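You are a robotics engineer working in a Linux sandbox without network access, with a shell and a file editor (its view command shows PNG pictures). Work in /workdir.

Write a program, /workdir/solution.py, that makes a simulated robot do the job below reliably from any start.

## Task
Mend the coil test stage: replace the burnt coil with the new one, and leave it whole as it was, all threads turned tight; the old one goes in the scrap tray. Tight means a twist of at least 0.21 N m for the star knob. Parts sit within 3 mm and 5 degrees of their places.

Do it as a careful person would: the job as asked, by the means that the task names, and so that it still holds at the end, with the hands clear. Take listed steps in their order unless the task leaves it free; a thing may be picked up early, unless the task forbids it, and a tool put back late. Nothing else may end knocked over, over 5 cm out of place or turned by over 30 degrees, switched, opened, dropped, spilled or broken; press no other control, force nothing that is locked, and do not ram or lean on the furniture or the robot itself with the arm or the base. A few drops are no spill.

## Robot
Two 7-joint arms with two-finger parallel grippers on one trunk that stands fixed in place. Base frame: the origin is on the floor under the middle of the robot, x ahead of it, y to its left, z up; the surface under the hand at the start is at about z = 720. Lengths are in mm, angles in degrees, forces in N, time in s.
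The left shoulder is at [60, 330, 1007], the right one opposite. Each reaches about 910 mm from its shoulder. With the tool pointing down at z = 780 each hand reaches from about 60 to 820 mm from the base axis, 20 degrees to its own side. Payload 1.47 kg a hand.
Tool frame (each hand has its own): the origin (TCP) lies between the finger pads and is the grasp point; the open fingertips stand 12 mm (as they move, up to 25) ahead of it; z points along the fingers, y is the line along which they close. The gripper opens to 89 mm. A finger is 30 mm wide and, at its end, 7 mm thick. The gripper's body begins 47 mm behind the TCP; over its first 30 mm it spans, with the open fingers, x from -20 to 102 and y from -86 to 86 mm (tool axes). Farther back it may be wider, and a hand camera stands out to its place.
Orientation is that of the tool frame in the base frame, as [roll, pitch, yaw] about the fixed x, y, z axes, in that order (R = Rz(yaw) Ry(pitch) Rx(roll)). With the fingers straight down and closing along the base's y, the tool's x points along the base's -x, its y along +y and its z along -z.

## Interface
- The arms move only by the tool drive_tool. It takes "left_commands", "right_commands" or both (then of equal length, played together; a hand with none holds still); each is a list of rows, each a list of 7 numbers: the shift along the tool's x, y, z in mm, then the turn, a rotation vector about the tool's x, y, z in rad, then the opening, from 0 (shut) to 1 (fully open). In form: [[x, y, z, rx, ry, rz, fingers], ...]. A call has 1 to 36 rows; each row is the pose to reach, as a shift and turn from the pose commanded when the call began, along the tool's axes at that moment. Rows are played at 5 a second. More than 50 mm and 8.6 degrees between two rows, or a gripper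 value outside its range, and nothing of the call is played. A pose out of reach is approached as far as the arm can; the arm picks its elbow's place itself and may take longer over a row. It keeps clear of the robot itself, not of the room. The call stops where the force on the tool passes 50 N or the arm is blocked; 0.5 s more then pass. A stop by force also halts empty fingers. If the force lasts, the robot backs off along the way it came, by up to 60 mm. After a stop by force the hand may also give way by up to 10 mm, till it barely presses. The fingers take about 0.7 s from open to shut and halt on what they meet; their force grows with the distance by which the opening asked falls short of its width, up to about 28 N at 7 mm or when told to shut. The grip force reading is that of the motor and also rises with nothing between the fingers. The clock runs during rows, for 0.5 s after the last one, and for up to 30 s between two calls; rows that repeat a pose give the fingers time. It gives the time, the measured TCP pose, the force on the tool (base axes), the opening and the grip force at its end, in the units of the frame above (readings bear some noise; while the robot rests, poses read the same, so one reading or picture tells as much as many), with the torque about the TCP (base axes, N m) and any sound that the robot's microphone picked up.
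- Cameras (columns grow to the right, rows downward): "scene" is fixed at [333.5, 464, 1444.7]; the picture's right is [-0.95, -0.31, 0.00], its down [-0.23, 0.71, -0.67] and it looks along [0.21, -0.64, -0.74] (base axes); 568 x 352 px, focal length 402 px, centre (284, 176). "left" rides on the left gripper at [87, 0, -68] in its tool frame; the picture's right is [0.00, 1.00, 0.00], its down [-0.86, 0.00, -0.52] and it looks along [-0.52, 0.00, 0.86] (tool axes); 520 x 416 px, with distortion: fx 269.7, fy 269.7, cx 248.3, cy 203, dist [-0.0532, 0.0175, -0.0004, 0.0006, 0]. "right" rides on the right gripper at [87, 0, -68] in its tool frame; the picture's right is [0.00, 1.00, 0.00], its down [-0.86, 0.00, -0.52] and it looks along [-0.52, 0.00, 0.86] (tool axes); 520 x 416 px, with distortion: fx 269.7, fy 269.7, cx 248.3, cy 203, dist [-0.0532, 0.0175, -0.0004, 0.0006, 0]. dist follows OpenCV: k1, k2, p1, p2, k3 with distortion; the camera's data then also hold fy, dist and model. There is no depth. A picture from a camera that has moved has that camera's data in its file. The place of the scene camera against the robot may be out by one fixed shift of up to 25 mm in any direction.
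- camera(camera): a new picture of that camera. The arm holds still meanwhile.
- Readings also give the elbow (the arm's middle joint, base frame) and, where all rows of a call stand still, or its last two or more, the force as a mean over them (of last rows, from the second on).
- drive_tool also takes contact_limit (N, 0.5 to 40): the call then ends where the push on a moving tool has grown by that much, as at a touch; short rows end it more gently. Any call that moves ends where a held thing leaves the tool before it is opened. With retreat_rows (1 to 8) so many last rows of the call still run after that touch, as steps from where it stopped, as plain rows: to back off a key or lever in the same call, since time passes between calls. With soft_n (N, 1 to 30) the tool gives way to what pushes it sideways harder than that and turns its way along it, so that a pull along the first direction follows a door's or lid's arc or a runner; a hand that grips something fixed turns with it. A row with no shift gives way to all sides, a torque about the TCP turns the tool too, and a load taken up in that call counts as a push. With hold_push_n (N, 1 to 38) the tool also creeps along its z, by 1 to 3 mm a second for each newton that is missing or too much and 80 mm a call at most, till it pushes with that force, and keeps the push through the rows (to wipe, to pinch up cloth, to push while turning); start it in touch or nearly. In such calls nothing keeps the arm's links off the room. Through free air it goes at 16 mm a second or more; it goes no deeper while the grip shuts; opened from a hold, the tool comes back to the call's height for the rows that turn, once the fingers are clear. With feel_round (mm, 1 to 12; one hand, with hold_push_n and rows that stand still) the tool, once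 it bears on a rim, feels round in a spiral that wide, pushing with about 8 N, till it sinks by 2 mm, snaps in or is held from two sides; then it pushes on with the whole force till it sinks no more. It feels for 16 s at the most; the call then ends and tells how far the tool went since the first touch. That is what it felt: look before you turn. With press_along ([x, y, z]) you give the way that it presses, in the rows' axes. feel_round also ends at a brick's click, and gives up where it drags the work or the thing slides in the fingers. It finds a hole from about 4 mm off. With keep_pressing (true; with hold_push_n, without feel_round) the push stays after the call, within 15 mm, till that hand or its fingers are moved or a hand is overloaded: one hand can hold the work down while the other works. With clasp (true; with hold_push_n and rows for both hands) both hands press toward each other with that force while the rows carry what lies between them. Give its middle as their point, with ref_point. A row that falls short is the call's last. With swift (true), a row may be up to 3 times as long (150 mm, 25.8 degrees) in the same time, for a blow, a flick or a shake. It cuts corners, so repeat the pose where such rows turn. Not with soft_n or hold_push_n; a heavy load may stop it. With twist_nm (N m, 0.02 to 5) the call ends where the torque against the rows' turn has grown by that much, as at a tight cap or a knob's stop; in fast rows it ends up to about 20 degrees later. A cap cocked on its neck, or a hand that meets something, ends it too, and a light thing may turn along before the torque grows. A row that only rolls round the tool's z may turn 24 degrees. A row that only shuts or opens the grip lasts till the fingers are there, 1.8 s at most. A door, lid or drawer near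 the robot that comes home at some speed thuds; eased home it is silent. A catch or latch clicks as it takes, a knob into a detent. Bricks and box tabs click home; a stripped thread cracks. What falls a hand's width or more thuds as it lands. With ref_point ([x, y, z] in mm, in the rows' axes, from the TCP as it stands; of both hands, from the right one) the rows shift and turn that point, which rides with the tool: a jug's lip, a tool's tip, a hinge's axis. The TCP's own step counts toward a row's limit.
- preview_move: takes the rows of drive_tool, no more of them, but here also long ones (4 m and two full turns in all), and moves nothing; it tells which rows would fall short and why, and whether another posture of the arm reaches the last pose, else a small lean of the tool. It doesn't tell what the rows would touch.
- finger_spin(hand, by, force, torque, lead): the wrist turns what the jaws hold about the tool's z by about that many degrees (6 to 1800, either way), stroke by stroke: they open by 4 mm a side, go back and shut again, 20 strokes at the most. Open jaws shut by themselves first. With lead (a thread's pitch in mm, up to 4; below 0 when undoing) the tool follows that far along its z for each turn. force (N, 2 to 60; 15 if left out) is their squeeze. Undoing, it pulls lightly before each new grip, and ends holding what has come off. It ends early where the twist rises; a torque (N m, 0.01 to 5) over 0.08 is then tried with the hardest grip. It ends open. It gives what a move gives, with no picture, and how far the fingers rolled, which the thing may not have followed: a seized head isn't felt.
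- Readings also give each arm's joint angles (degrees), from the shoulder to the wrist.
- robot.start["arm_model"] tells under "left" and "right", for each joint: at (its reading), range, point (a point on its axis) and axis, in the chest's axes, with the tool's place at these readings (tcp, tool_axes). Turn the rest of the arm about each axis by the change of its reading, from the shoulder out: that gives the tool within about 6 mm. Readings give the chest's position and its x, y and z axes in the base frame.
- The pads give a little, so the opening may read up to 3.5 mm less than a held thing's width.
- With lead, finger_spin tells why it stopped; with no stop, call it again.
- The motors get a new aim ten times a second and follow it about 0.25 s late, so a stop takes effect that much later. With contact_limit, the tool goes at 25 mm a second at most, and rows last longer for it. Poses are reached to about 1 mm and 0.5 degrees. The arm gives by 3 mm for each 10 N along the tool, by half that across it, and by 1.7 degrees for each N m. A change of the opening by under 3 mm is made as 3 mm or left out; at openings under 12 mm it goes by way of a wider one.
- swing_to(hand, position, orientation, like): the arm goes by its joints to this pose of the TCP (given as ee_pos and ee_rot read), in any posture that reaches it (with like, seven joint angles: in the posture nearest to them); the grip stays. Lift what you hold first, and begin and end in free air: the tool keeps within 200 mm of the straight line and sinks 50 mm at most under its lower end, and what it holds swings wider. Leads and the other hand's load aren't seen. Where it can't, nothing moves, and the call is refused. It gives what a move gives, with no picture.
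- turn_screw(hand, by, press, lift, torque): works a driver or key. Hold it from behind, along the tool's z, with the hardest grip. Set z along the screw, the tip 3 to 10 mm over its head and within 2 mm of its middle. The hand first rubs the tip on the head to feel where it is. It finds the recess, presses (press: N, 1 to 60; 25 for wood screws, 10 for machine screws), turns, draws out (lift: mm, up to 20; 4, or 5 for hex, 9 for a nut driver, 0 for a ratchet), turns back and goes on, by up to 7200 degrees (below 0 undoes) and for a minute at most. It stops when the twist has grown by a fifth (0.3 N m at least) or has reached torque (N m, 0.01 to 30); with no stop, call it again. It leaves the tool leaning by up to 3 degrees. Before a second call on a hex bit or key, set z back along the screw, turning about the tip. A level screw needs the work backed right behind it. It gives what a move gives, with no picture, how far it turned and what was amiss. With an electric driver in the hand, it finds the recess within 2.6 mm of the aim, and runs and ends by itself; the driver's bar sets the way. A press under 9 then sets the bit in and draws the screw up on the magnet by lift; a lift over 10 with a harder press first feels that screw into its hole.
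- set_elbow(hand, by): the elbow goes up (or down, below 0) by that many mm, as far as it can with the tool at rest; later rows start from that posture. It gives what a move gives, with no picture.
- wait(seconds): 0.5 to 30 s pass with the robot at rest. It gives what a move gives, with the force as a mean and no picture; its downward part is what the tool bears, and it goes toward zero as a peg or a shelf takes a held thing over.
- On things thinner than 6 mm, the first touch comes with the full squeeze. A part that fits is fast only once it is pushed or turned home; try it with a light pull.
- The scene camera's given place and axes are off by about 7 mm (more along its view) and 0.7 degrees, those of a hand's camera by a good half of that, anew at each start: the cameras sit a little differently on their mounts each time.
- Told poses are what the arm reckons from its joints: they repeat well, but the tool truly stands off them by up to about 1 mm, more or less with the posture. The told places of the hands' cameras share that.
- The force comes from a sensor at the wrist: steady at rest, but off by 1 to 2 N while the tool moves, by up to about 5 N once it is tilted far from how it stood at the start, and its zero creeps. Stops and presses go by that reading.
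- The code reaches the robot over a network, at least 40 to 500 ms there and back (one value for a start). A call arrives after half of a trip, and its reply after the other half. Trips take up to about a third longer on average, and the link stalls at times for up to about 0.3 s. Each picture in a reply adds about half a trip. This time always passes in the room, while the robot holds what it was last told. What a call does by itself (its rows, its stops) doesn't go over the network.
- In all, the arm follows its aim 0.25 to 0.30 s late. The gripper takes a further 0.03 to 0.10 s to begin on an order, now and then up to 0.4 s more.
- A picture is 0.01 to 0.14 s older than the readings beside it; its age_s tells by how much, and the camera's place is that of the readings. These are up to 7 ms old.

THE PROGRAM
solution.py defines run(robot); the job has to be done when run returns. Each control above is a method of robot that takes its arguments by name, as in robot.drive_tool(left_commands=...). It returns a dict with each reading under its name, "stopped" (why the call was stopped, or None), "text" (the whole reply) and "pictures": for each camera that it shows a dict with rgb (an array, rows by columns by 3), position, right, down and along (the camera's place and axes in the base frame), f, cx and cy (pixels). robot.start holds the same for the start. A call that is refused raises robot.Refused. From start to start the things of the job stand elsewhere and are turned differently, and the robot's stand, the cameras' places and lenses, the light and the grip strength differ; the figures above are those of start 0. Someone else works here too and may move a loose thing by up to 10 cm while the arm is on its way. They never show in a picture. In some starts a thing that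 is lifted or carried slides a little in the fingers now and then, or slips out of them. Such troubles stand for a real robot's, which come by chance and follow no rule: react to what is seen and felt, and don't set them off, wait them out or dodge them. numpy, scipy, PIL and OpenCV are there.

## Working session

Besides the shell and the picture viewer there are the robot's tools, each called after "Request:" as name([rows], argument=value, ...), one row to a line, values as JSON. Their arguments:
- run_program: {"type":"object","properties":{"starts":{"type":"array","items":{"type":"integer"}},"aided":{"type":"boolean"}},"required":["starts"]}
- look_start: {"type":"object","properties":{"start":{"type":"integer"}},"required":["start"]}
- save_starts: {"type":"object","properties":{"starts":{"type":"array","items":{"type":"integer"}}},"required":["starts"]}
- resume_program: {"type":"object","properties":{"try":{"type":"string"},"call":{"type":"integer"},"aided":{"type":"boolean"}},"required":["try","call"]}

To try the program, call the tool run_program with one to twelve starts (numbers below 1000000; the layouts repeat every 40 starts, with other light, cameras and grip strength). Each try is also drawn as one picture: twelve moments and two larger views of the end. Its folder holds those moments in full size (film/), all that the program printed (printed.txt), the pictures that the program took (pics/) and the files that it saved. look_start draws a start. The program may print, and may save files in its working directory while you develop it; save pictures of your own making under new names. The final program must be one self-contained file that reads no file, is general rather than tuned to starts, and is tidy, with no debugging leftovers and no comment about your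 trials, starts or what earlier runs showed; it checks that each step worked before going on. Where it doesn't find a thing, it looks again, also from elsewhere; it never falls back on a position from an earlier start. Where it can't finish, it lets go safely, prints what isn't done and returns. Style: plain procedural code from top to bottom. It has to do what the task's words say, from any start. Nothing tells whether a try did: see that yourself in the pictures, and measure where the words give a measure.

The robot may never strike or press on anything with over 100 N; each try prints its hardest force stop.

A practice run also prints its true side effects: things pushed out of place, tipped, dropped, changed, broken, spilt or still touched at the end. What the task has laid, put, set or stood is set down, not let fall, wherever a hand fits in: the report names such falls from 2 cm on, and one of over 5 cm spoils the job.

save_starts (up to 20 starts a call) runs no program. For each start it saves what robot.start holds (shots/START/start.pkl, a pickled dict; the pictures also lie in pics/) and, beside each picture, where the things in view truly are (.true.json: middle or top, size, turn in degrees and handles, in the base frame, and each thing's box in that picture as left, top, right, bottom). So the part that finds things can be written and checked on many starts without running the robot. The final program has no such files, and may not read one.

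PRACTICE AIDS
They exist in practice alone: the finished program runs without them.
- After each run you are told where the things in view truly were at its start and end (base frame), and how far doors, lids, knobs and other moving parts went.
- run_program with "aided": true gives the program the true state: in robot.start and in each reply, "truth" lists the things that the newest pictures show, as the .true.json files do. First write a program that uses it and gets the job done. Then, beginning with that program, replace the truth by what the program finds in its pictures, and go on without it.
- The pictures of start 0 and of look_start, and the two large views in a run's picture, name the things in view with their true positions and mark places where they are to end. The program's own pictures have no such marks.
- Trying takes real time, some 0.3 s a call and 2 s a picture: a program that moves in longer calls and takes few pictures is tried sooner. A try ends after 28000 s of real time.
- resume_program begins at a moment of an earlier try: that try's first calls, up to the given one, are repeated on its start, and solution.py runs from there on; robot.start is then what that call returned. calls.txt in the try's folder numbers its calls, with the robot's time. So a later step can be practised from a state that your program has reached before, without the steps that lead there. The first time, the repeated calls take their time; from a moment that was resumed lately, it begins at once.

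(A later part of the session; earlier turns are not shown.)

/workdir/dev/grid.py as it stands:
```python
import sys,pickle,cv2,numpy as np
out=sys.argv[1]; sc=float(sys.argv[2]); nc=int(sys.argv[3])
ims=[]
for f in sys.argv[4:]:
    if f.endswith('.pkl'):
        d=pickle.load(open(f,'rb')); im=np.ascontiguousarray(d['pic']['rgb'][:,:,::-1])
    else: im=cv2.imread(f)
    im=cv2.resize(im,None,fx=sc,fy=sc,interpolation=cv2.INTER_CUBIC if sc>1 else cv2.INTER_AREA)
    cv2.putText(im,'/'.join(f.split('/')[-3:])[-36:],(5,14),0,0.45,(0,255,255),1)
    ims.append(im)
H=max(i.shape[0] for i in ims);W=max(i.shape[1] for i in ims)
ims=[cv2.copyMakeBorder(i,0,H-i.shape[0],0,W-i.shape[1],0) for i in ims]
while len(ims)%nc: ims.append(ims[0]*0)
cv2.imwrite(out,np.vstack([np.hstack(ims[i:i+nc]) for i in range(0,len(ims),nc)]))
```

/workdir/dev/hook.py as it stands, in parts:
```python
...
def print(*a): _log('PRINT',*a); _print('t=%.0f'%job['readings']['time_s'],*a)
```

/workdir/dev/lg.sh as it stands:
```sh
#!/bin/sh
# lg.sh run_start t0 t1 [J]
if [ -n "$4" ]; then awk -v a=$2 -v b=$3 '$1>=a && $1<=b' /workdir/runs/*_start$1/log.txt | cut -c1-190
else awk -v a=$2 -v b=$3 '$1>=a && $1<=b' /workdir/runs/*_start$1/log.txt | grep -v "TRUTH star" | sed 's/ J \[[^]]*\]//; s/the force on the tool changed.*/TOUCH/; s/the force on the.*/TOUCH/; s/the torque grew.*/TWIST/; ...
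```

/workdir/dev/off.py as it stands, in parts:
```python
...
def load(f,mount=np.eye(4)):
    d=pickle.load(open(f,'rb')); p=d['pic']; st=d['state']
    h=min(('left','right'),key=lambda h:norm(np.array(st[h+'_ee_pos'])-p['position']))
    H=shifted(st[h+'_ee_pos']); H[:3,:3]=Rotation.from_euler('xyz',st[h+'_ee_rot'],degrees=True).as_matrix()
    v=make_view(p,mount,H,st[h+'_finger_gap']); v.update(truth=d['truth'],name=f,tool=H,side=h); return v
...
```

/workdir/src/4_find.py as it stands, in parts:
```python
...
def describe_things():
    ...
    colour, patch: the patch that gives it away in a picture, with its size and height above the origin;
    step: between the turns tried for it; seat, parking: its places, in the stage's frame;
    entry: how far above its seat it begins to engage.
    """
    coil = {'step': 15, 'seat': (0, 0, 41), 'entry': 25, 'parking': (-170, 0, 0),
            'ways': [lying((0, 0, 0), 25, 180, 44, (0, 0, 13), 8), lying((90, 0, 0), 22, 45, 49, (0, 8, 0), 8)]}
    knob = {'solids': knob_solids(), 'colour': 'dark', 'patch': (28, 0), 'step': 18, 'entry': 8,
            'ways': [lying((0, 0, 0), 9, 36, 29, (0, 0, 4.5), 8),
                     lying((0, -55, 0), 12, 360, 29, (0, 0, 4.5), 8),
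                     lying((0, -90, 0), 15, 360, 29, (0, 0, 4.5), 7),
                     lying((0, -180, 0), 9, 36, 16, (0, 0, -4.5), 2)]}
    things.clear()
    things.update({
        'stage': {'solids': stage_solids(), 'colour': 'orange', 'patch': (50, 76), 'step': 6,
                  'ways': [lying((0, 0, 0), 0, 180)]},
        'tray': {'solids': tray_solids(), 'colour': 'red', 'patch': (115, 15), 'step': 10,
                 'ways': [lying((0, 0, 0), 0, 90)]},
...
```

```bash
cd /workdir && cat > dev/ev.sh <<'E'
#!/bin/sh
# ev.sh run t0 t1 : events only
awk -v a=${2:-0} -v b=${3:-99999} '$1>=a && $1<=b' /workdir/runs/*$1/log.txt | grep "SEE\|PRINT\|PLAN\|TRUTH\|!!!" | grep -v "TRUTH star knob \[[0-9.]*, [-0-9.]*, 8[01]" | sed 's/\.0\b//g; s/  */ /g' | cut -c1-175
E
chmod +x dev/ev.sh; dev/ev.sh 017_start200 340 385; dev/lg.sh 200 366 377; echo; dev/ev.sh 017_start205 340 640
```

```text
 348.2 PRINT FORCED DROP far knob [535.2, -45.9, 873]
 350.3 !!! heard thud
 350.3 TRUTH star knob [570, -57, 747] 144 88 held ['far knob']
 355.2 PRINT Trouble: the far knob slipped out of the fingers.
 359.8 SEE v015 spot far knob 0.94 ([569.5, -55.8, 747], -126.8, 'tilt', 90) TRUE [([569, -55, 747], 144, 90)] 2.8s
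 359.8 PLAN far knob right -126.8 24 way 90 0.5s
 371.4 SEE v016 refit far knob 0.96 ([569.2, -55.6, 747], -126.5, 'tilt', 90) TRUE [([569, -55, 747], 144, 90)] 0.2s
 376.1 PRINT Trouble: the right hand met something on its way down.
 376.1 PLAN far knob right -126.5 24 way 90 0.5s
 379.1 SEE v017 refit far knob 0.95 ([569, -55.4, 747], -126.9, 'tilt', 90) TRUE [([569, -55, 747], 144, 90)] 0.2s
 383.9 PRINT Trouble: the right hand met something on its way down.
 383.9 PLAN far knob right -126.9 24 way 90 0.4s
 367.3 cross_to/cross_to/move r [577.1, -47.5, 856.4] y-126.7 l24.1 g45.1 F [0.2, 0.3, 0.5] Tz 0.01 
 370.0 cross_to/cross_to/move r [576.0, -46.4, 811.1] y-126.8 l24.3 g45.1 F [-0.1, 0.2, 0.3] Tz 0.03 
 371.4 LOOK v016 right stage ([615.3, -100.4], 0.01)
 371.4   SEE v016 refit far knob 0.96 ([569.2, -55.6, 747.0], -126.5, 'tilt', 90.0) TRUE [([569.0, -55.0, 747.0], 144.0, 90)] 0.2s
 373.3 take_up/come_down/move r [575.7, -46.1, 795.8] y-126.3 l23.8 g45.1 F [-0.2, 0.1, 0.3] Tz 0.02 
 375.1 cross_to/cross_to/move r [575.5, -46.1, 786.4] y-126.4 l23.9 g45.1 F [-0.8, 0.3, 1.0] Tz 0.02 @ 4 TOUCH
 376.1 cross_to/cross_to/move r [575.7, -46.1, 805.6] y-126.4 l23.9 g45.1 F [-0.1, 0.0, 0.1] Tz 0.01 
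 376.1 PRINT Trouble: the right hand met something on its way down.
 376.1   PLAN far knob right -126.5 24 way 90.0 0.5s

 340.8 PRINT FORCED DROP far knob [604.7, 120.8, 866.7]
 342.8 !!! heard thud
 342.8 TRUTH star knob [632, 165, 744] 71 48 held ['far knob']
 344.4 TRUTH star knob [631, 165, 744] 73 52 held ['far knob']
 347.6 PRINT Trouble: the far knob slipped out of the fingers.
 353 SEE v015 spot far knob 0.91 ([630, 165.4, 744], 28.8, 'tilt', 55) TRUE [([631, 165, 744], 73, 52)] 6.2s
 353 PLAN far knob right 6.2 16 way 55 0.2s
 374.8 SEE v016 refit far knob 0.63 ([631.6, 164.4, 744], 21.3, 'tilt', 55) TRUE [([631, 165, 744], 73, 52)] 0.2s
 374.8 SEE v016 spot far knob 0.67 ([574.5, 208.6, 736], 177.8, 'tilt', 55) TRUE [([631, 165, 744], 73, 52)] 4.8s
 374.8 PLAN far knob left 177.8 16 way 55 0.2s
 397.8 SEE v017 refit far knob 0.21 ([563.7, 219.3, 736], -178.6, 'tilt', 55) TRUE [([631, 165, 744], 73, 52)] 0.2s
 397.8 SEE v017 spot far knob 0.76 ([629.5, 164.4, 744], 31.6, 'tilt', 55) TRUE [([631, 165, 744], 73, 52)] 2.6s
 397.8 PLAN far knob left 189 16 way 55 0.2s
 408.9 SEE v018 refit far knob 0.91 ([630.5, 164.7, 744], 29, 'tilt', 55) TRUE [([631, 165, 744], 73, 52)] 0.1s
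 413.8 PRINT Trouble: the left hand met something on its way down.
 413.8 PLAN far knob right 6.4 14 way 55 0.2s
 429.4 SEE v019 refit far knob 0.71 ([631.4, 164, 744], 24.7, 'tilt', 55) TRUE [([631, 165, 744], 73, 52)] 0.1s
 429.4 SEE v019 spot far knob 0.66 ([632.6, 164.4, 751], -2.1, 'tilt', 90) TRUE [([631, 165, 744], 73, 52)] 4.3s
 429.4 PLAN far knob right -13.6 24 way 55 0.2s
 442.4 SEE v020 refit far knob 0.86 ([631.7, 163, 744], 18.6, 'tilt', 55) TRUE [([631, 165, 744], 73, 52)] 0.1s
 448.3 PRINT Trouble: the right hand met something on its way down.
 448.3 PLAN far knob right -199.7 -26 way 55 0.2s
 451.9 !!! right hand out of reach, approached as far as the arm can row 2 (row 2: the arm is stretched; short by 1 mm and 9 degrees)
 452.9 !!! right hand out of reach, approached as far as the arm can row 1 (row 1: the arm is stretched; short by 2 mm and 7 degrees)
 454.1 SEE v021 refit far knob 0.76 ([632, 165.4, 744], 125.5, 'tilt', 55) TRUE [([631, 165, 744], 73, 52)] 0.2s
 454.1 SEE v021 spot far knob 0.77 ([631.3, 167.1, 744], 39.3, 'tilt', 55) TRUE [([631, 165, 744], 73, 52)] 4.8s
 454.1 PLAN far knob right 6 16 way 55 0.2s
 465.6 SEE v022 refit far knob 0.67 ([632, 165.6, 744], 126.4, 'tilt', 55) TRUE [([631, 165, 744], 73, 52)] 0.2s
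 465.6 SEE v022 spot far knob 0.67 ([633.2, 164.1, 751], -2.2, 'tilt', 90) TRUE [([631, 165, 744], 73, 52)] 4.8s
 475.3 PRINT Trouble: the right hand met something on its way down.
 475.3 PLAN far knob right 6.9 14 way 55 0.2s
 477.9 SEE v023 refit far knob 0.69 ([631.3, 163.7, 744], 128.1, 'tilt', 55) TRUE [([631, 165, 744], 73, 52)] 0.1s
 477.9 SEE v023 spot far knob 0.63 ([572.7, 207.3, 740], -169.9, 'tilt', 55) TRUE [([631, 165, 744], 73, 52)] 4.5s
 477.9 PLAN far knob right -13.6 24 way 55 0.2s
 490.2 SEE v024 refit far knob 0.85 ([632.6, 164, 742.7], -179, 'tilt', 48.6) TRUE [([631, 165, 744], 73, 52)] 0.1s
 490.2 SEE v024 spot far knob 0.94 ([635.3, 163.9, 739.6], 35.7, 'tilt', 47.6) TRUE [([631, 165, 744], 73, 52)] 4.7s
 490.2 PLAN far knob left 191.1 8 way 55 0.2s
 510.9 SEE v025 refit far knob 0.88 ([630.7, 164.3, 745.7], 108.1, 'tilt', 42.4) TRUE [([631, 165, 744], 73, 52)] 0.0s
 527.6 TRUTH star knob [633, 159, 744] 75 52 held []
 529.2 TRUTH star knob [634, 166, 751] 75 52 held ['far knob']
 530.8 TRUTH star knob [638, 168, 842] 76 52 held ['far knob']
 534.4 TRUTH star knob [449, 22, 853] -20 60 held ['far knob']
 536.6 TRUTH star knob [449, 7, 849] 12 107 held ['far knob']
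 541.2 TRUTH star knob [449, 8, 756] 13 107 held ['far knob']
 546.3 TRUTH star knob [449, 8, 737] 13 107 held ['far knob']
 547.7 TRUTH star knob [452, -17, 729] -35 0 held []
 554 SEE v026 spot far knob 0.86 ([450.7, -16.8, 729], 19.9, 'tilt', 0) TRUE [([452, -17, 729], -35, 0)] 3.1s
 554 PLAN clamp left 180.1 0 way 0 0.0s
 563.7 SEE v027 refit clamp 0.98 ([665, 99.9, 799], -0.4, 'tilt', 0) TRUE [([666, 100, 799], -90, 0)] 0.0s
 589.7 SEE v028 refit clamp 1.00 ([405.2, 139.3, 733], 0.1, 'tilt', 0) TRUE [([406, 139, 733], -90, 0)] 0.0s
 589.7 PLAN burnt coil left 180.1 0 way 0 0.0s
 598.3 SEE v029 refit burnt coil 0.99 ([663.6, 99.8, 761], 0.1, 'tilt', 0) TRUE [([665, 100, 761], -90, 0)] 0.0s
 609.4 PRINT FORCED DROP burnt coil [658.6, 104.5, 899.3]
 611.5 TRUTH burnt coil [532, 154, 745] 43 44 held ['burnt coil']
 611.5 TRUTH scrap tray [375, 329, 735] 172 0 held ['burnt coil']
 616.7 PRINT Trouble: the burnt coil slipped out of the fingers.
 621.1 SEE v030 spot burnt coil 0.95 ([531.2, 153.2, 745], 133.3, 'tilt', 0) TRUE [([533, 153, 745], 43, 45)] 1.1s
 621.1 PLAN burnt coil left 133.3 0 way 0 0.0s
 631.4 SEE v031 refit burnt coil 0.93 ([532.1, 153, 745], 133, 'tilt', 0) TRUE [([533, 153, 745], 43, 45)] 0.0s
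```

```bash
cd /workdir && dev/ev.sh 017_start202 175 400;  dev/lg.sh 202 535 556; python3 - <<'E'
import pickle,glob
last=None
for f in sorted(glob.glob('runs/017_start205/v*.pkl')):
    d=pickle.load(open(f,'rb')); T=[(t['centre'],t['yaw']) for t in d['truth'] if t['name']=='scrap tray']
    if T and T!=last: print(f[-8:],d['state']['time_s'],T); last=T
E
dev/lg.sh 205 448 466 J
```

```text
 181.7 PRINT FORCED DROP near knob [587.4, 46.4, 880.8]
 183.6 !!! heard thud
 183.6 TRUTH star knob [623, -171, 735] -100 19 held ['near knob']
 187.9 PRINT Trouble: the near knob slipped out of the fingers.
 193.5 SEE v013 spot near knob 0.61 ([663.9, -44.9, 775], -88.9, 'tilt', 90) TRUE [([627, -166, 729], -123, 0)] 8.9s
 207.6 SEE v014 spot near knob 0.91 ([625.8, -165.5, 729], -0.5, 'tilt', 0) TRUE [([627, -166, 729], -123, 0)] 6.4s
 207.6 PLAN near knob right -180.5 0 way 0 0.0s
 230.8 SEE v015 refit near knob 0.95 ([628, -166.5, 729], 73.8, 'tilt', 0) TRUE [([627, -166, 729], -123, 0)] 0.1s
 243.3 PRINT FORCED DROP near knob [607.8, -153.6, 879.6]
 245.2 !!! heard thud
 245.2 TRUTH star knob [596, -212, 732] 150 51 held ['near knob']
 249.6 PRINT Trouble: the near knob slipped out of the fingers.
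 253.4 SEE v016 spot near knob 0.92 ([597.6, -213.4, 732], 98.2, 'tilt', 55) TRUE [([597, -213, 732], 150, 52)] 3.2s
 253.4 PLAN near knob right -272.4 24 way 55 0.0s
 266.5 SEE v017 refit near knob 0.94 ([595, -213.3, 732], 119.7, 'tilt', 55) TRUE [([597, -213, 732], 150, 52)] 0.1s
 266.5 PLAN near knob right -250.9 24 way 55 0.0s
 273.7 SEE v018 refit near knob 0.91 ([597.6, -212.4, 732], 106.7, 'tilt', 55) TRUE [([597, -213, 732], 150, 52)] 0.1s
 273.7 PLAN near knob right -276 24 way 55 0.0s
 280.9 SEE v019 refit near knob 0.90 ([594.6, -213.2, 732], -160.7, 'tilt', 55) TRUE [([597, -213, 732], 150, 52)] 0.1s
 280.9 PLAN near knob right -250.7 24 way 55 0.0s
 288.3 SEE v020 refit near knob 0.91 ([597.7, -212.5, 732], -156, 'tilt', 55) TRUE [([597, -213, 732], 150, 52)] 0.1s
 288.3 PLAN near knob right -275.5 24 way 55 0.0s
 295.7 SEE v021 refit near knob 0.91 ([594.7, -212.7, 732], -80.7, 'tilt', 55) TRUE [([597, -213, 732], 150, 52)] 0.1s
 295.7 PRINT Trouble: the near knob can't be made out from close by.
 295.7 PLAN near knob right -250.2 24 way 55 0.0s
 302.9 SEE v022 refit near knob 0.92 ([597.5, -212.5, 732], -95.2, 'tilt', 55) TRUE [([597, -213, 732], 150, 52)] 0.1s
 302.9 PLAN near knob right -275.2 24 way 55 0.0s
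 310.2 SEE v023 refit near knob 0.93 ([594.8, -213.4, 732], -32, 'tilt', 55) TRUE [([597, -213, 732], 150, 52)] 0.1s
 310.2 PLAN near knob right -250.3 24 way 55 0.0s
 317.4 SEE v024 refit near knob 0.91 ([597.6, -212.6, 732], -35.3, 'tilt', 55) TRUE [([597, -213, 732], 150, 52)] 0.1s
 317.4 PLAN near knob right -275.8 24 way 55 0.0s
 324.7 SEE v025 refit near knob 0.92 ([594.7, -213.3, 732], 71, 'tilt', 55) TRUE [([597, -213, 732], 150, 52)] 0.1s
 324.7 PLAN near knob right -250.7 24 way 55 0.0s
 331.9 SEE v026 refit near knob 0.91 ([597.6, -212.4, 732], 62, 'tilt', 55) TRUE [([597, -213, 732], 150, 52)] 0.1s
 331.9 PRINT Trouble: the near knob can't be made out from close by.
 331.9 PLAN near knob right -275.4 24 way 55 0.0s
 339.1 SEE v027 refit near knob 0.91 ([594.8, -212.9, 732], 119.2, 'tilt', 55) TRUE [([597, -213, 732], 150, 52)] 0.1s
 339.1 PLAN near knob right -251.4 24 way 55 0.0s
 346.5 SEE v028 refit near knob 0.92 ([597.6, -212.7, 732], 107.4, 'tilt', 55) TRUE [([597, -213, 732], 150, 52)] 0.1s
 346.5 PLAN near knob right -275.2 24 way 55 0.0s
 353.8 SEE v029 refit near knob 0.90 ([594.7, -212.8, 732], -161.6, 'tilt', 55) TRUE [([597, -213, 732], 150, 52)] 0.1s
 353.8 PLAN near knob right -251.6 24 way 55 0.0s
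 361 SEE v030 refit near knob 0.91 ([597.7, -212.7, 732], -155.9, 'tilt', 55) TRUE [([597, -213, 732], 150, 52)] 0.1s
 361 PLAN near knob right -275.5 24 way 55 0.0s
 368.3 SEE v031 refit near knob 0.90 ([594.8, -213.3, 732], -82.9, 'tilt', 55) TRUE [([597, -213, 732], 150, 52)] 0.1s
 368.3 PRINT Trouble: the near knob can't be made out from close by.
 368.3 PLAN near knob right -252.3 24 way 55 0.0s
 375.7 SEE v032 refit near knob 0.91 ([597.7, -212.5, 732], -95.7, 'tilt', 55) TRUE [([597, -213, 732], 150, 52)] 0.1s
 375.7 PLAN near knob right -275.7 24 way 55 0.0s
 383.1 SEE v033 refit near knob 0.89 ([597.9, -212, 732], -96.7, 'tilt', 55) TRUE [([597, -213, 732], 150, 52)] 0.1s
 390.2 TRUTH star knob [597, -214, 746] 149 51 held ['near knob']
 391.8 TRUTH star knob [598, -215, 839] 149 51 held ['near knob']
 397.7 TRUTH star knob [474, -80, 855] -31 27 held ['near knob']
 399.4 TRUTH star knob [474, -69, 842] -34 4 held ['near knob']
 535.5 unscrew/grip_again/move l [717.0, 100.0, 830.8] y35.6 l-0.2 g44.8 F [0.4, -0.5, -0.3] Tz 0.01 
 537.0 unscrew/grip_again/close_on l [717.1, 99.3, 831.5] y35.6 l0.0 g30.8 F [0.2, -0.6, 0.0] Tz 0.0 
 539.7 take_up/unscrew/turn l [717.2, 100.1, 831.8] y-107.9 l-0.1 g30.8 F [3.3, 0.8, -0.3] Tz 0.0 
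 541.6 unscrew/comes_off/move l [716.9, 99.5, 841.5] y251.8 l0.1 g30.8 F [0.3, -0.5, -0.7] Tz 0.0 
 542.6 touch_down/cross_to/move l [717.1, 99.7, 855.7] y251.7 l-0.1 g30.8 F [0.3, -0.7, -0.9] Tz 0.01 
 544.4 touch_down/cross_to/move l [630.1, 140.2, 869.2] y219.5 l-0.1 g30.8 F [0.3, 0.1, -0.5] Tz -0.01 
 544.4 PRINT FORCED DROP far knob [630.3, 140.5, 868.3]
 544.4 PRINT Trouble: row 1 steps farther than a row can; nothing moved.
 545.7 touch_down/cross_to/move l [629.5, 140.0, 856.5] y219.5 l-0.0 g30.8 F [0.8, -0.6, -0.7] Tz 0.0 
 547.0 touch_down/cross_to/move l [598.1, 177.6, 865.9] y207.1 l-0.0 g30.8 F [0.9, -0.5, -0.4] Tz 0.0 
 547.0 PRINT FORCED DROP far knob [597.4, 177.5, 865.5]
 548.9 !!! heard thud
 548.9 set_down/touch_down/cross_to l [598.5, 194.8, 866.1] y208.8 l21.4 g33.5 F [0.1, -0.6, -0.7] Tz -0.04 
 550.2 set_down/touch_down/cross_to l [598.4, 194.8, 865.8] y207.3 l-0.0 g33.5 F [0.6, -0.4, -0.6] Tz 0.0 
 551.7 set_down/touch_down/cross_to l [598.2, 194.0, 866.3] y207.3 l-0.1 g0.0 F [0.4, -0.5, -0.7] Tz 0.0 
 553.2 touch_down/cross_to/open_fingers l [598.2, 194.0, 866.3] y207.3 l-0.1 g44.8 F [0.5, -0.5, -0.4] Tz -0.01 
 553.2 PRINT Trouble while setting down: the far knob slipped out of the fingers.
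 555.1 cross_to/cross_to/move l [597.7, 194.8, 910.0] y165.6 l-0.3 g44.8 F [0.3, -0.5, -0.6] Tz 0.0 
v001.pkl 9.9 [([512.0, 242.0, 735.0], -115.0)]
v030.pkl 621.1 [([375.0, 329.0, 735.0], 172.0)]
v037.pkl 704.3 [([376.0, 334.0, 735.0], 171.0)]
 448.3 cross_to/cross_to/move r [623.6, 169.2, 793.9] y-19.5 l24.1 g44.5 F [0.7, 0.8, 0.4] Tz -0.07 J [41, 67, 14, 45, -39, 62, -97] 
 448.3 PRINT Trouble: the right hand met something on its way down.
 448.3   PLAN far knob right -199.7 -26 way 55.0 0.2s
 450.6 cross_to/cross_to/move r [623.6, 168.8, 857.0] y-19.5 l24.1 g44.5 F [0.5, 0.7, 0.3] Tz -0.06 J [42, 63, 14, 42, -38, 68, -100] 
 451.9 !!! right hand out of reach, approached as far as the arm can row 2 (row 2: the arm is stretched; short by 1.0 mm and 9.0 degrees)
 451.9 cross_to/cross_to/move r [623.2, 167.7, 856.5] y-25.5 l22.4 g44.5 F [0.5, 0.7, 0.5] Tz -0.05 J [44, 72, 13, 25, -35, 78, -100] 
 452.9 !!! right hand out of reach, approached as far as the arm can row 1 (row 1: the arm is stretched; short by 2.0 mm and 7.0 degrees)
 452.9 cross_to/cross_to/move r [623.1, 167.6, 856.5] y-26.0 l22.5 g44.5 F [0.5, 0.8, 0.4] Tz -0.06 J [45, 74, 13, 22, -35, 79, -100] 
 454.1 LOOK v021 right stage ([665.7, 100.6], 0.02)
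 454.1   SEE v021 refit far knob 0.76 ([632.0, 165.4, 744.0], 125.5, 'tilt', 55.0) TRUE [([631.0, 165.0, 744.0], 73.0, 52)] 0.2s
 454.1   SEE v021 spot far knob 0.77 ([631.3, 167.1, 744.0], 39.3, 'tilt', 55.0) TRUE [([631.0, 165.0, 744.0], 73.0, 52)] 4.8s
 454.1   PLAN far knob right 6.0 16 way 55.0 0.2s
 461.5 cross_to/cross_to/move r [623.5, 164.4, 856.8] y6.0 l15.9 g44.5 F [0.4, 0.2, 0.4] Tz -0.02 J [35, 58, 18, 52, -29, 60, -130] 
 464.3 cross_to/cross_to/move r [623.8, 164.6, 808.9] y5.8 l15.9 g44.5 F [0.5, 0.5, 0.4] Tz -0.02 J [35, 61, 17, 54, -30, 55, -128] 
 465.6 LOOK v022 right stage ([666.0, 100.4], 0.03)
 465.6   SEE v022 refit far knob 0.67 ([632.0, 165.6, 744.0], 126.4, 'tilt', 55.0) TRUE [([631.0, 165.0, 744.0], 73.0, 52)] 0.2s
 465.6   SEE v022 spot far knob 0.67 ([633.2, 164.1, 751.0], -2.2, 'tilt', 90.0) TRUE [([631.0, 165.0, 744.0], 73.0, 52)] 4.8s
```

```bash
cd /workdir && python3 dev/grid.py dev/a.png 0.7 4 runs/017_start205/v0{11,13,14,15,16,17,18,19}.pkl; dev/lg.sh 205 376 400
```

```text
 382.9 take_up/hover_over/open_fingers l [420.4, 399.9, 1000.9] y180.3 l0.1 g44.8 F [-0.1, 0.1, 0.2] Tz 0.0 
 384.1 cross_to/cross_to/move r [621.1, 164.9, 855.5] y6.2 l15.7 g44.5 F [0.6, 0.7, -0.1] Tz -0.03 
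 390.0 cross_to/cross_to/move r [419.9, -400.2, 1001.5] y-180.0 l-0.2 g44.5 F [0.2, 0.0, 0.3] Tz -0.01 
 393.3 cross_to/cross_to/move l [583.0, 208.6, 855.8] y177.8 l16.2 g44.8 F [0.1, 0.6, 0.0] Tz 0.04 
 396.5 cross_to/cross_to/move l [581.7, 208.1, 801.4] y177.8 l15.9 g44.8 F [-0.4, 0.5, -0.1] Tz 0.03 
 397.8 LOOK v017 left stage ([665.7, 100.4], 0.02)
 397.8   SEE v017 refit far knob 0.21 ([563.7, 219.3, 736.0], -178.6, 'tilt', 55.0) TRUE [([631.0, 165.0, 744.0], 73.0, 52)] 0.2s
 397.8   SEE v017 spot far knob 0.76 ([629.5, 164.4, 744.0], 31.6, 'tilt', 55.0) TRUE [([631.0, 165.0, 744.0], 73.0, 52)] 2.6s
 397.8   PLAN far knob left 189.0 16 way 55.0 0.2s
```

View /workdir/dev/a.png

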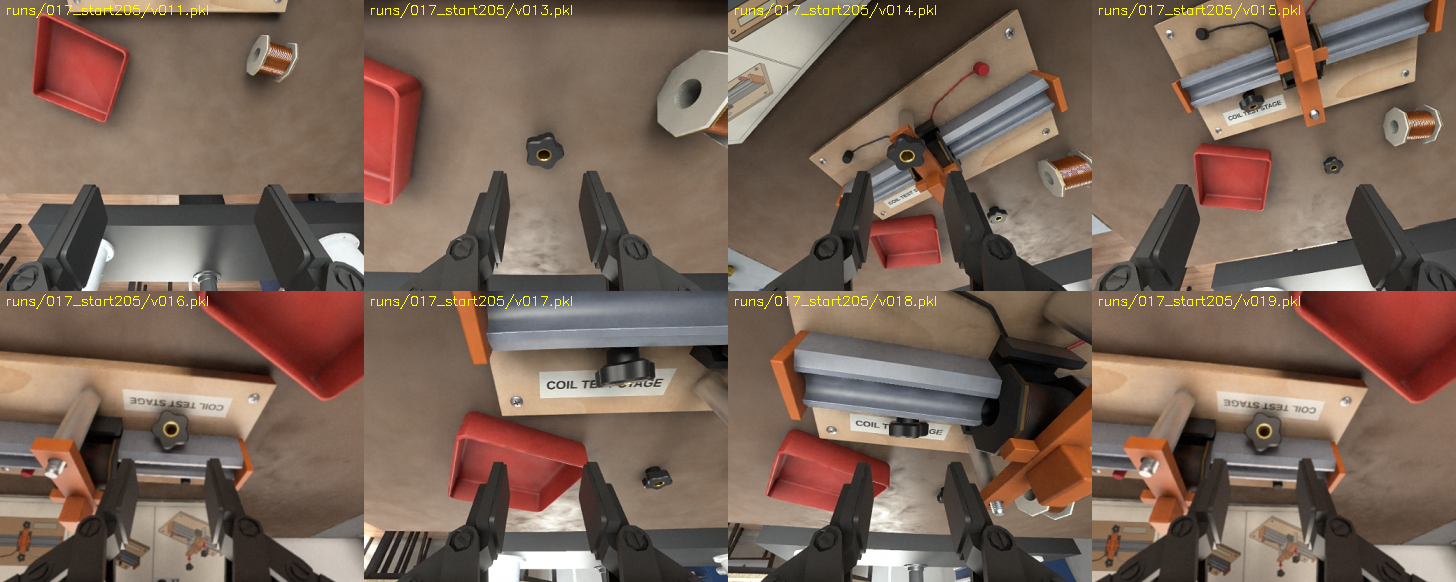

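```bash
cd /workdir && python3 dev/grid.py dev/a.png 0.6 5 runs/017_start205/v0{26,27,28,29,30}.pkl; dev/lg.sh 205 598 612; dev/ev.sh 017_start205 680 960 | grep -v "TRUTH"
```

```text
 598.3 LOOK v029 left stage ([663.8, 99.9], 0.1)
 598.3   SEE v029 refit burnt coil 0.99 ([663.6, 99.8, 761.0], 0.1, 'tilt', 0.0) TRUE [([665.0, 100.0, 761.0], -90.0, 0)] 0.0s
 599.9 take_up/come_down/move l [664.0, 100.3, 819.6] y180.0 l0.1 g60.0 F [-0.3, 0.5, 0.5] Tz 0.01 
 602.1 cross_to/cross_to/move l [663.5, 99.4, 788.5] y180.0 l0.2 g60.0 F [-0.2, 0.6, 0.4] Tz 0.02 
 604.8 fetch/take_up/close_on l [663.9, 99.5, 789.0] y180.3 l-0.1 g44.0 F [-0.3, 1.0, 0.5] Tz 0.02 
 607.2 take_up/lift/move l [663.6, 99.7, 818.5] y180.3 l-0.3 g44.0 F [-0.5, 0.9, -1.2] Tz 0.01 
 608.4 put_in_tray/cross_to/move l [663.4, 99.4, 879.0] y180.4 l-0.2 g44.0 F [-0.2, 0.9, -1.1] Tz 0.0 
 609.4 put_in_tray/cross_to/move l [658.3, 105.4, 897.2] y180.3 l-0.1 g44.0 F [-0.7, 0.8, -1.9] Tz 0.02 
 609.4 PRINT FORCED DROP burnt coil [658.6, 104.5, 899.3]
 611.5     TRUTH burnt coil [532.0, 154.0, 745.0] 43.0 44 held ['burnt coil']
 611.5     TRUTH scrap tray [375.0, 329.0, 735.0] 172.0 0 held ['burnt coil']
 611.5 scrap/put_in_tray/cross_to l [718.9, 126.3, 900.3] y180.7 l-3.4 g48.8 F [-0.8, 0.6, 0.6] Tz -0.01 
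 682.7 PRINT FORCED DROP new coil [591.5, 30.2, 899.3]
 684.9 !!! heard thud
 689.8 PRINT Trouble: the new coil slipped out of the fingers.
 694.2 SEE v036 spot new coil 0.92 ([354.7, 239.4, 745], 80.5, 'tilt', 0) TRUE [([358, 237, 745], 170, 180)] 1.1s
 694.2 PLAN new coil left 80.5 0 way 0 0.0s
 704.3 SEE v037 refit new coil 0.95 ([357.1, 237.6, 745], 79.4, 'tilt', 0) TRUE [([358, 237, 745], 170, 180)] 0.0s
 715.9 PRINT FORCED DROP new coil [402.6, 217.5, 890.1]
 717.9 !!! heard thud
 722.7 PRINT Trouble: the new coil slipped out of the fingers.
 728.2 SEE v038 spot new coil 0.69 ([392.3, 112, 753.7], 51.3, 'tilt', 5.4) TRUE [([385, 104, 745], 144, 135)] 1.0s
 734.7 SEE v039 spot new coil 0.51 ([397.5, 110.9, 745], 150, 'tilt', 0) TRUE [([385, 104, 745], 144, 135)] 1.0s
 744.2 SEE v040 spot new coil 0.00 TRUE [([385, 104, 745], 144, 135)] 0.0s
 756.3 SEE v041 spot new coil 0.94 ([386, 104.7, 745], 54.4, 'tilt', 0) TRUE [([385, 104, 745], 144, 135)] 0.9s
 756.3 PLAN new coil left 234.4 0 way 0 0.0s
 768.5 SEE v042 refit new coil 0.84 ([384.5, 104, 745], 54, 'tilt', 0) TRUE [([385, 104, 745], 144, 135)] 0.0s
 768.5 SEE v042 spot new coil 0.64 ([386.8, 103.9, 745], 60.9, 'tilt', 0) TRUE [([385, 104, 745], 144, 135)] 0.6s
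 787.9 SEE v043 held True new coil 0.76 ([663.8, 99.8, 801.1], -0.3, 'tilt', 0.4) TRUE [([664, 100, 800], 90, 135)] 0.1s
 811 SEE v044 refit new coil 0.97 ([663.6, 100.3, 761], 0.3, 'tilt', 0) TRUE [([665, 100, 761], 90, 135)] 0.0s
 811 PLAN clamp left 180.1 0 way 0 0.0s
 820.5 SEE v045 refit clamp 0.14 ([399.4, 149.9, 733], -0.6, 'tilt', 0) TRUE [([380, 63, 733], -85, 0)] 0.0s
 820.5 SEE v045 spot clamp 0.98 ([378.9, 62.7, 733], 5.4, 'tilt', 0) TRUE [([380, 63, 733], -85, 0)] 0.4s
 820.5 PLAN clamp left 185.4 0 way 0 0.0s
 828.2 SEE v046 refit clamp 1.00 ([378.7, 63, 733], 5.3, 'tilt', 0) TRUE [([380, 63, 733], -85, 0)] 0.0s
 843.2 SEE v047 held True clamp 0.95 ([663.7, 101.2, 829.5], 0.1, 'tilt', 0.3) TRUE [([665, 102, 829], -90, 0)] 0.1s
 857.2 SEE v048 refit clamp 0.97 ([664.6, 100, 799], 0.1, 'tilt', 0) TRUE [([666, 100, 799], -90, 0)] 0.0s
 857.2 PLAN far knob left 127.9 0 way 0 0.0s
 865.9 SEE v049 refit far knob 0.93 ([450.7, -16.9, 729], 18.8, 'tilt', 0) TRUE [([452, -17, 729], -35, 0)] 0.1s
 876.4 PRINT FORCED DROP far knob [456.8, -14.3, 875.9]
 878.4 !!! heard thud
 883.5 PRINT Trouble: the far knob slipped out of the fingers.
 887.6 SEE v050 spot far knob 0.88 ([428.7, -116.8, 729], -7.5, 'tilt', 180) TRUE [([429, -117, 729], -133, 180)] 1.8s
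 887.6 PLAN far knob left 136.5 24 way 180 0.0s
 897.5 SEE v051 refit far knob 0.93 ([427.7, -116.1, 729], -6.9, 'tilt', 180) TRUE [([429, -117, 729], -133, 180)] 0.1s
 933 SEE v052 spot far knob 0.96 ([452.8, 4.2, 735], 93.5, 'tilt', 90) TRUE [([453, 4, 735], -178, 90)] 2.9s
 933 PLAN far knob left 93.5 24 way 90 0.0s
 943.7 SEE v053 refit far knob 0.95 ([452.9, 5.2, 735], 93, 'tilt', 90) TRUE [([453, 4, 735], -178, 90)] 0.1s
```

View /workdir/dev/a.png

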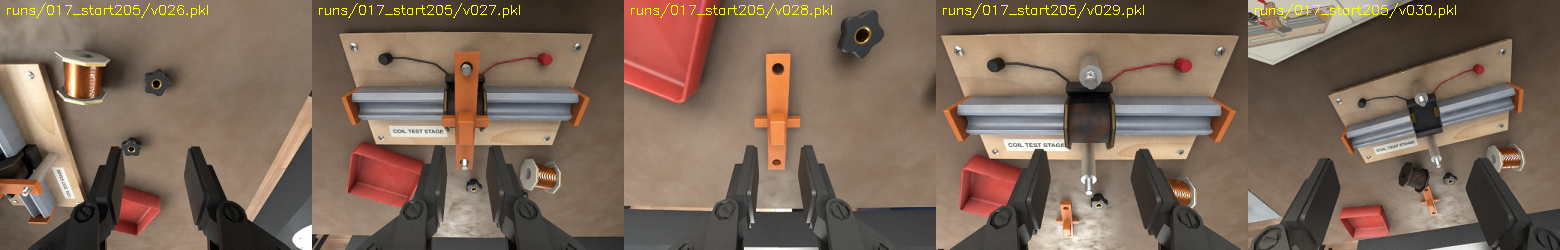

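```bash
cd /workdir && export OMP_NUM_THREADS=1 OPENBLAS_NUM_THREADS=1; sed -i 's/lying((0, -55, 0), 12,/lying((0, -52, 0), 12,/' src/4_find.py; python3 dev/show.py dev/a.png 1.4 2 "205:16:far knob:refit" "205:16:far knob" "205:19:far knob:refit" "202:13:near knob"
```

```text
205:16:far knob:refit 0.63 None (array([631.5, 164.4, 744. ]), 55) [([486.0, 80.0, 729.0], -162.0, 0), ([631.0, 165.0, 744.0], 73.0, 52)] 0.2s
205:16:far knob 0.66 90.0 (array([632.6, 164.4, 751. ]), 90) [([486.0, 80.0, 729.0], -162.0, 0), ([631.0, 165.0, 744.0], 73.0, 52)] 4.6s
205:19:far knob:refit 0.71 None (array([631.4, 164. , 744. ]), 55) [([486.0, 80.0, 729.0], -162.0, 0), ([631.0, 165.0, 744.0], 73.0, 52)] 0.1s
202:13:near knob 0.61 90.0 (array([663.9, -44.9, 775. ]), 90) [([627.0, -166.0, 729.0], -123.0, 0), ([718.0, 100.0, 803.0], -90.0, 0)] 9.2s
```

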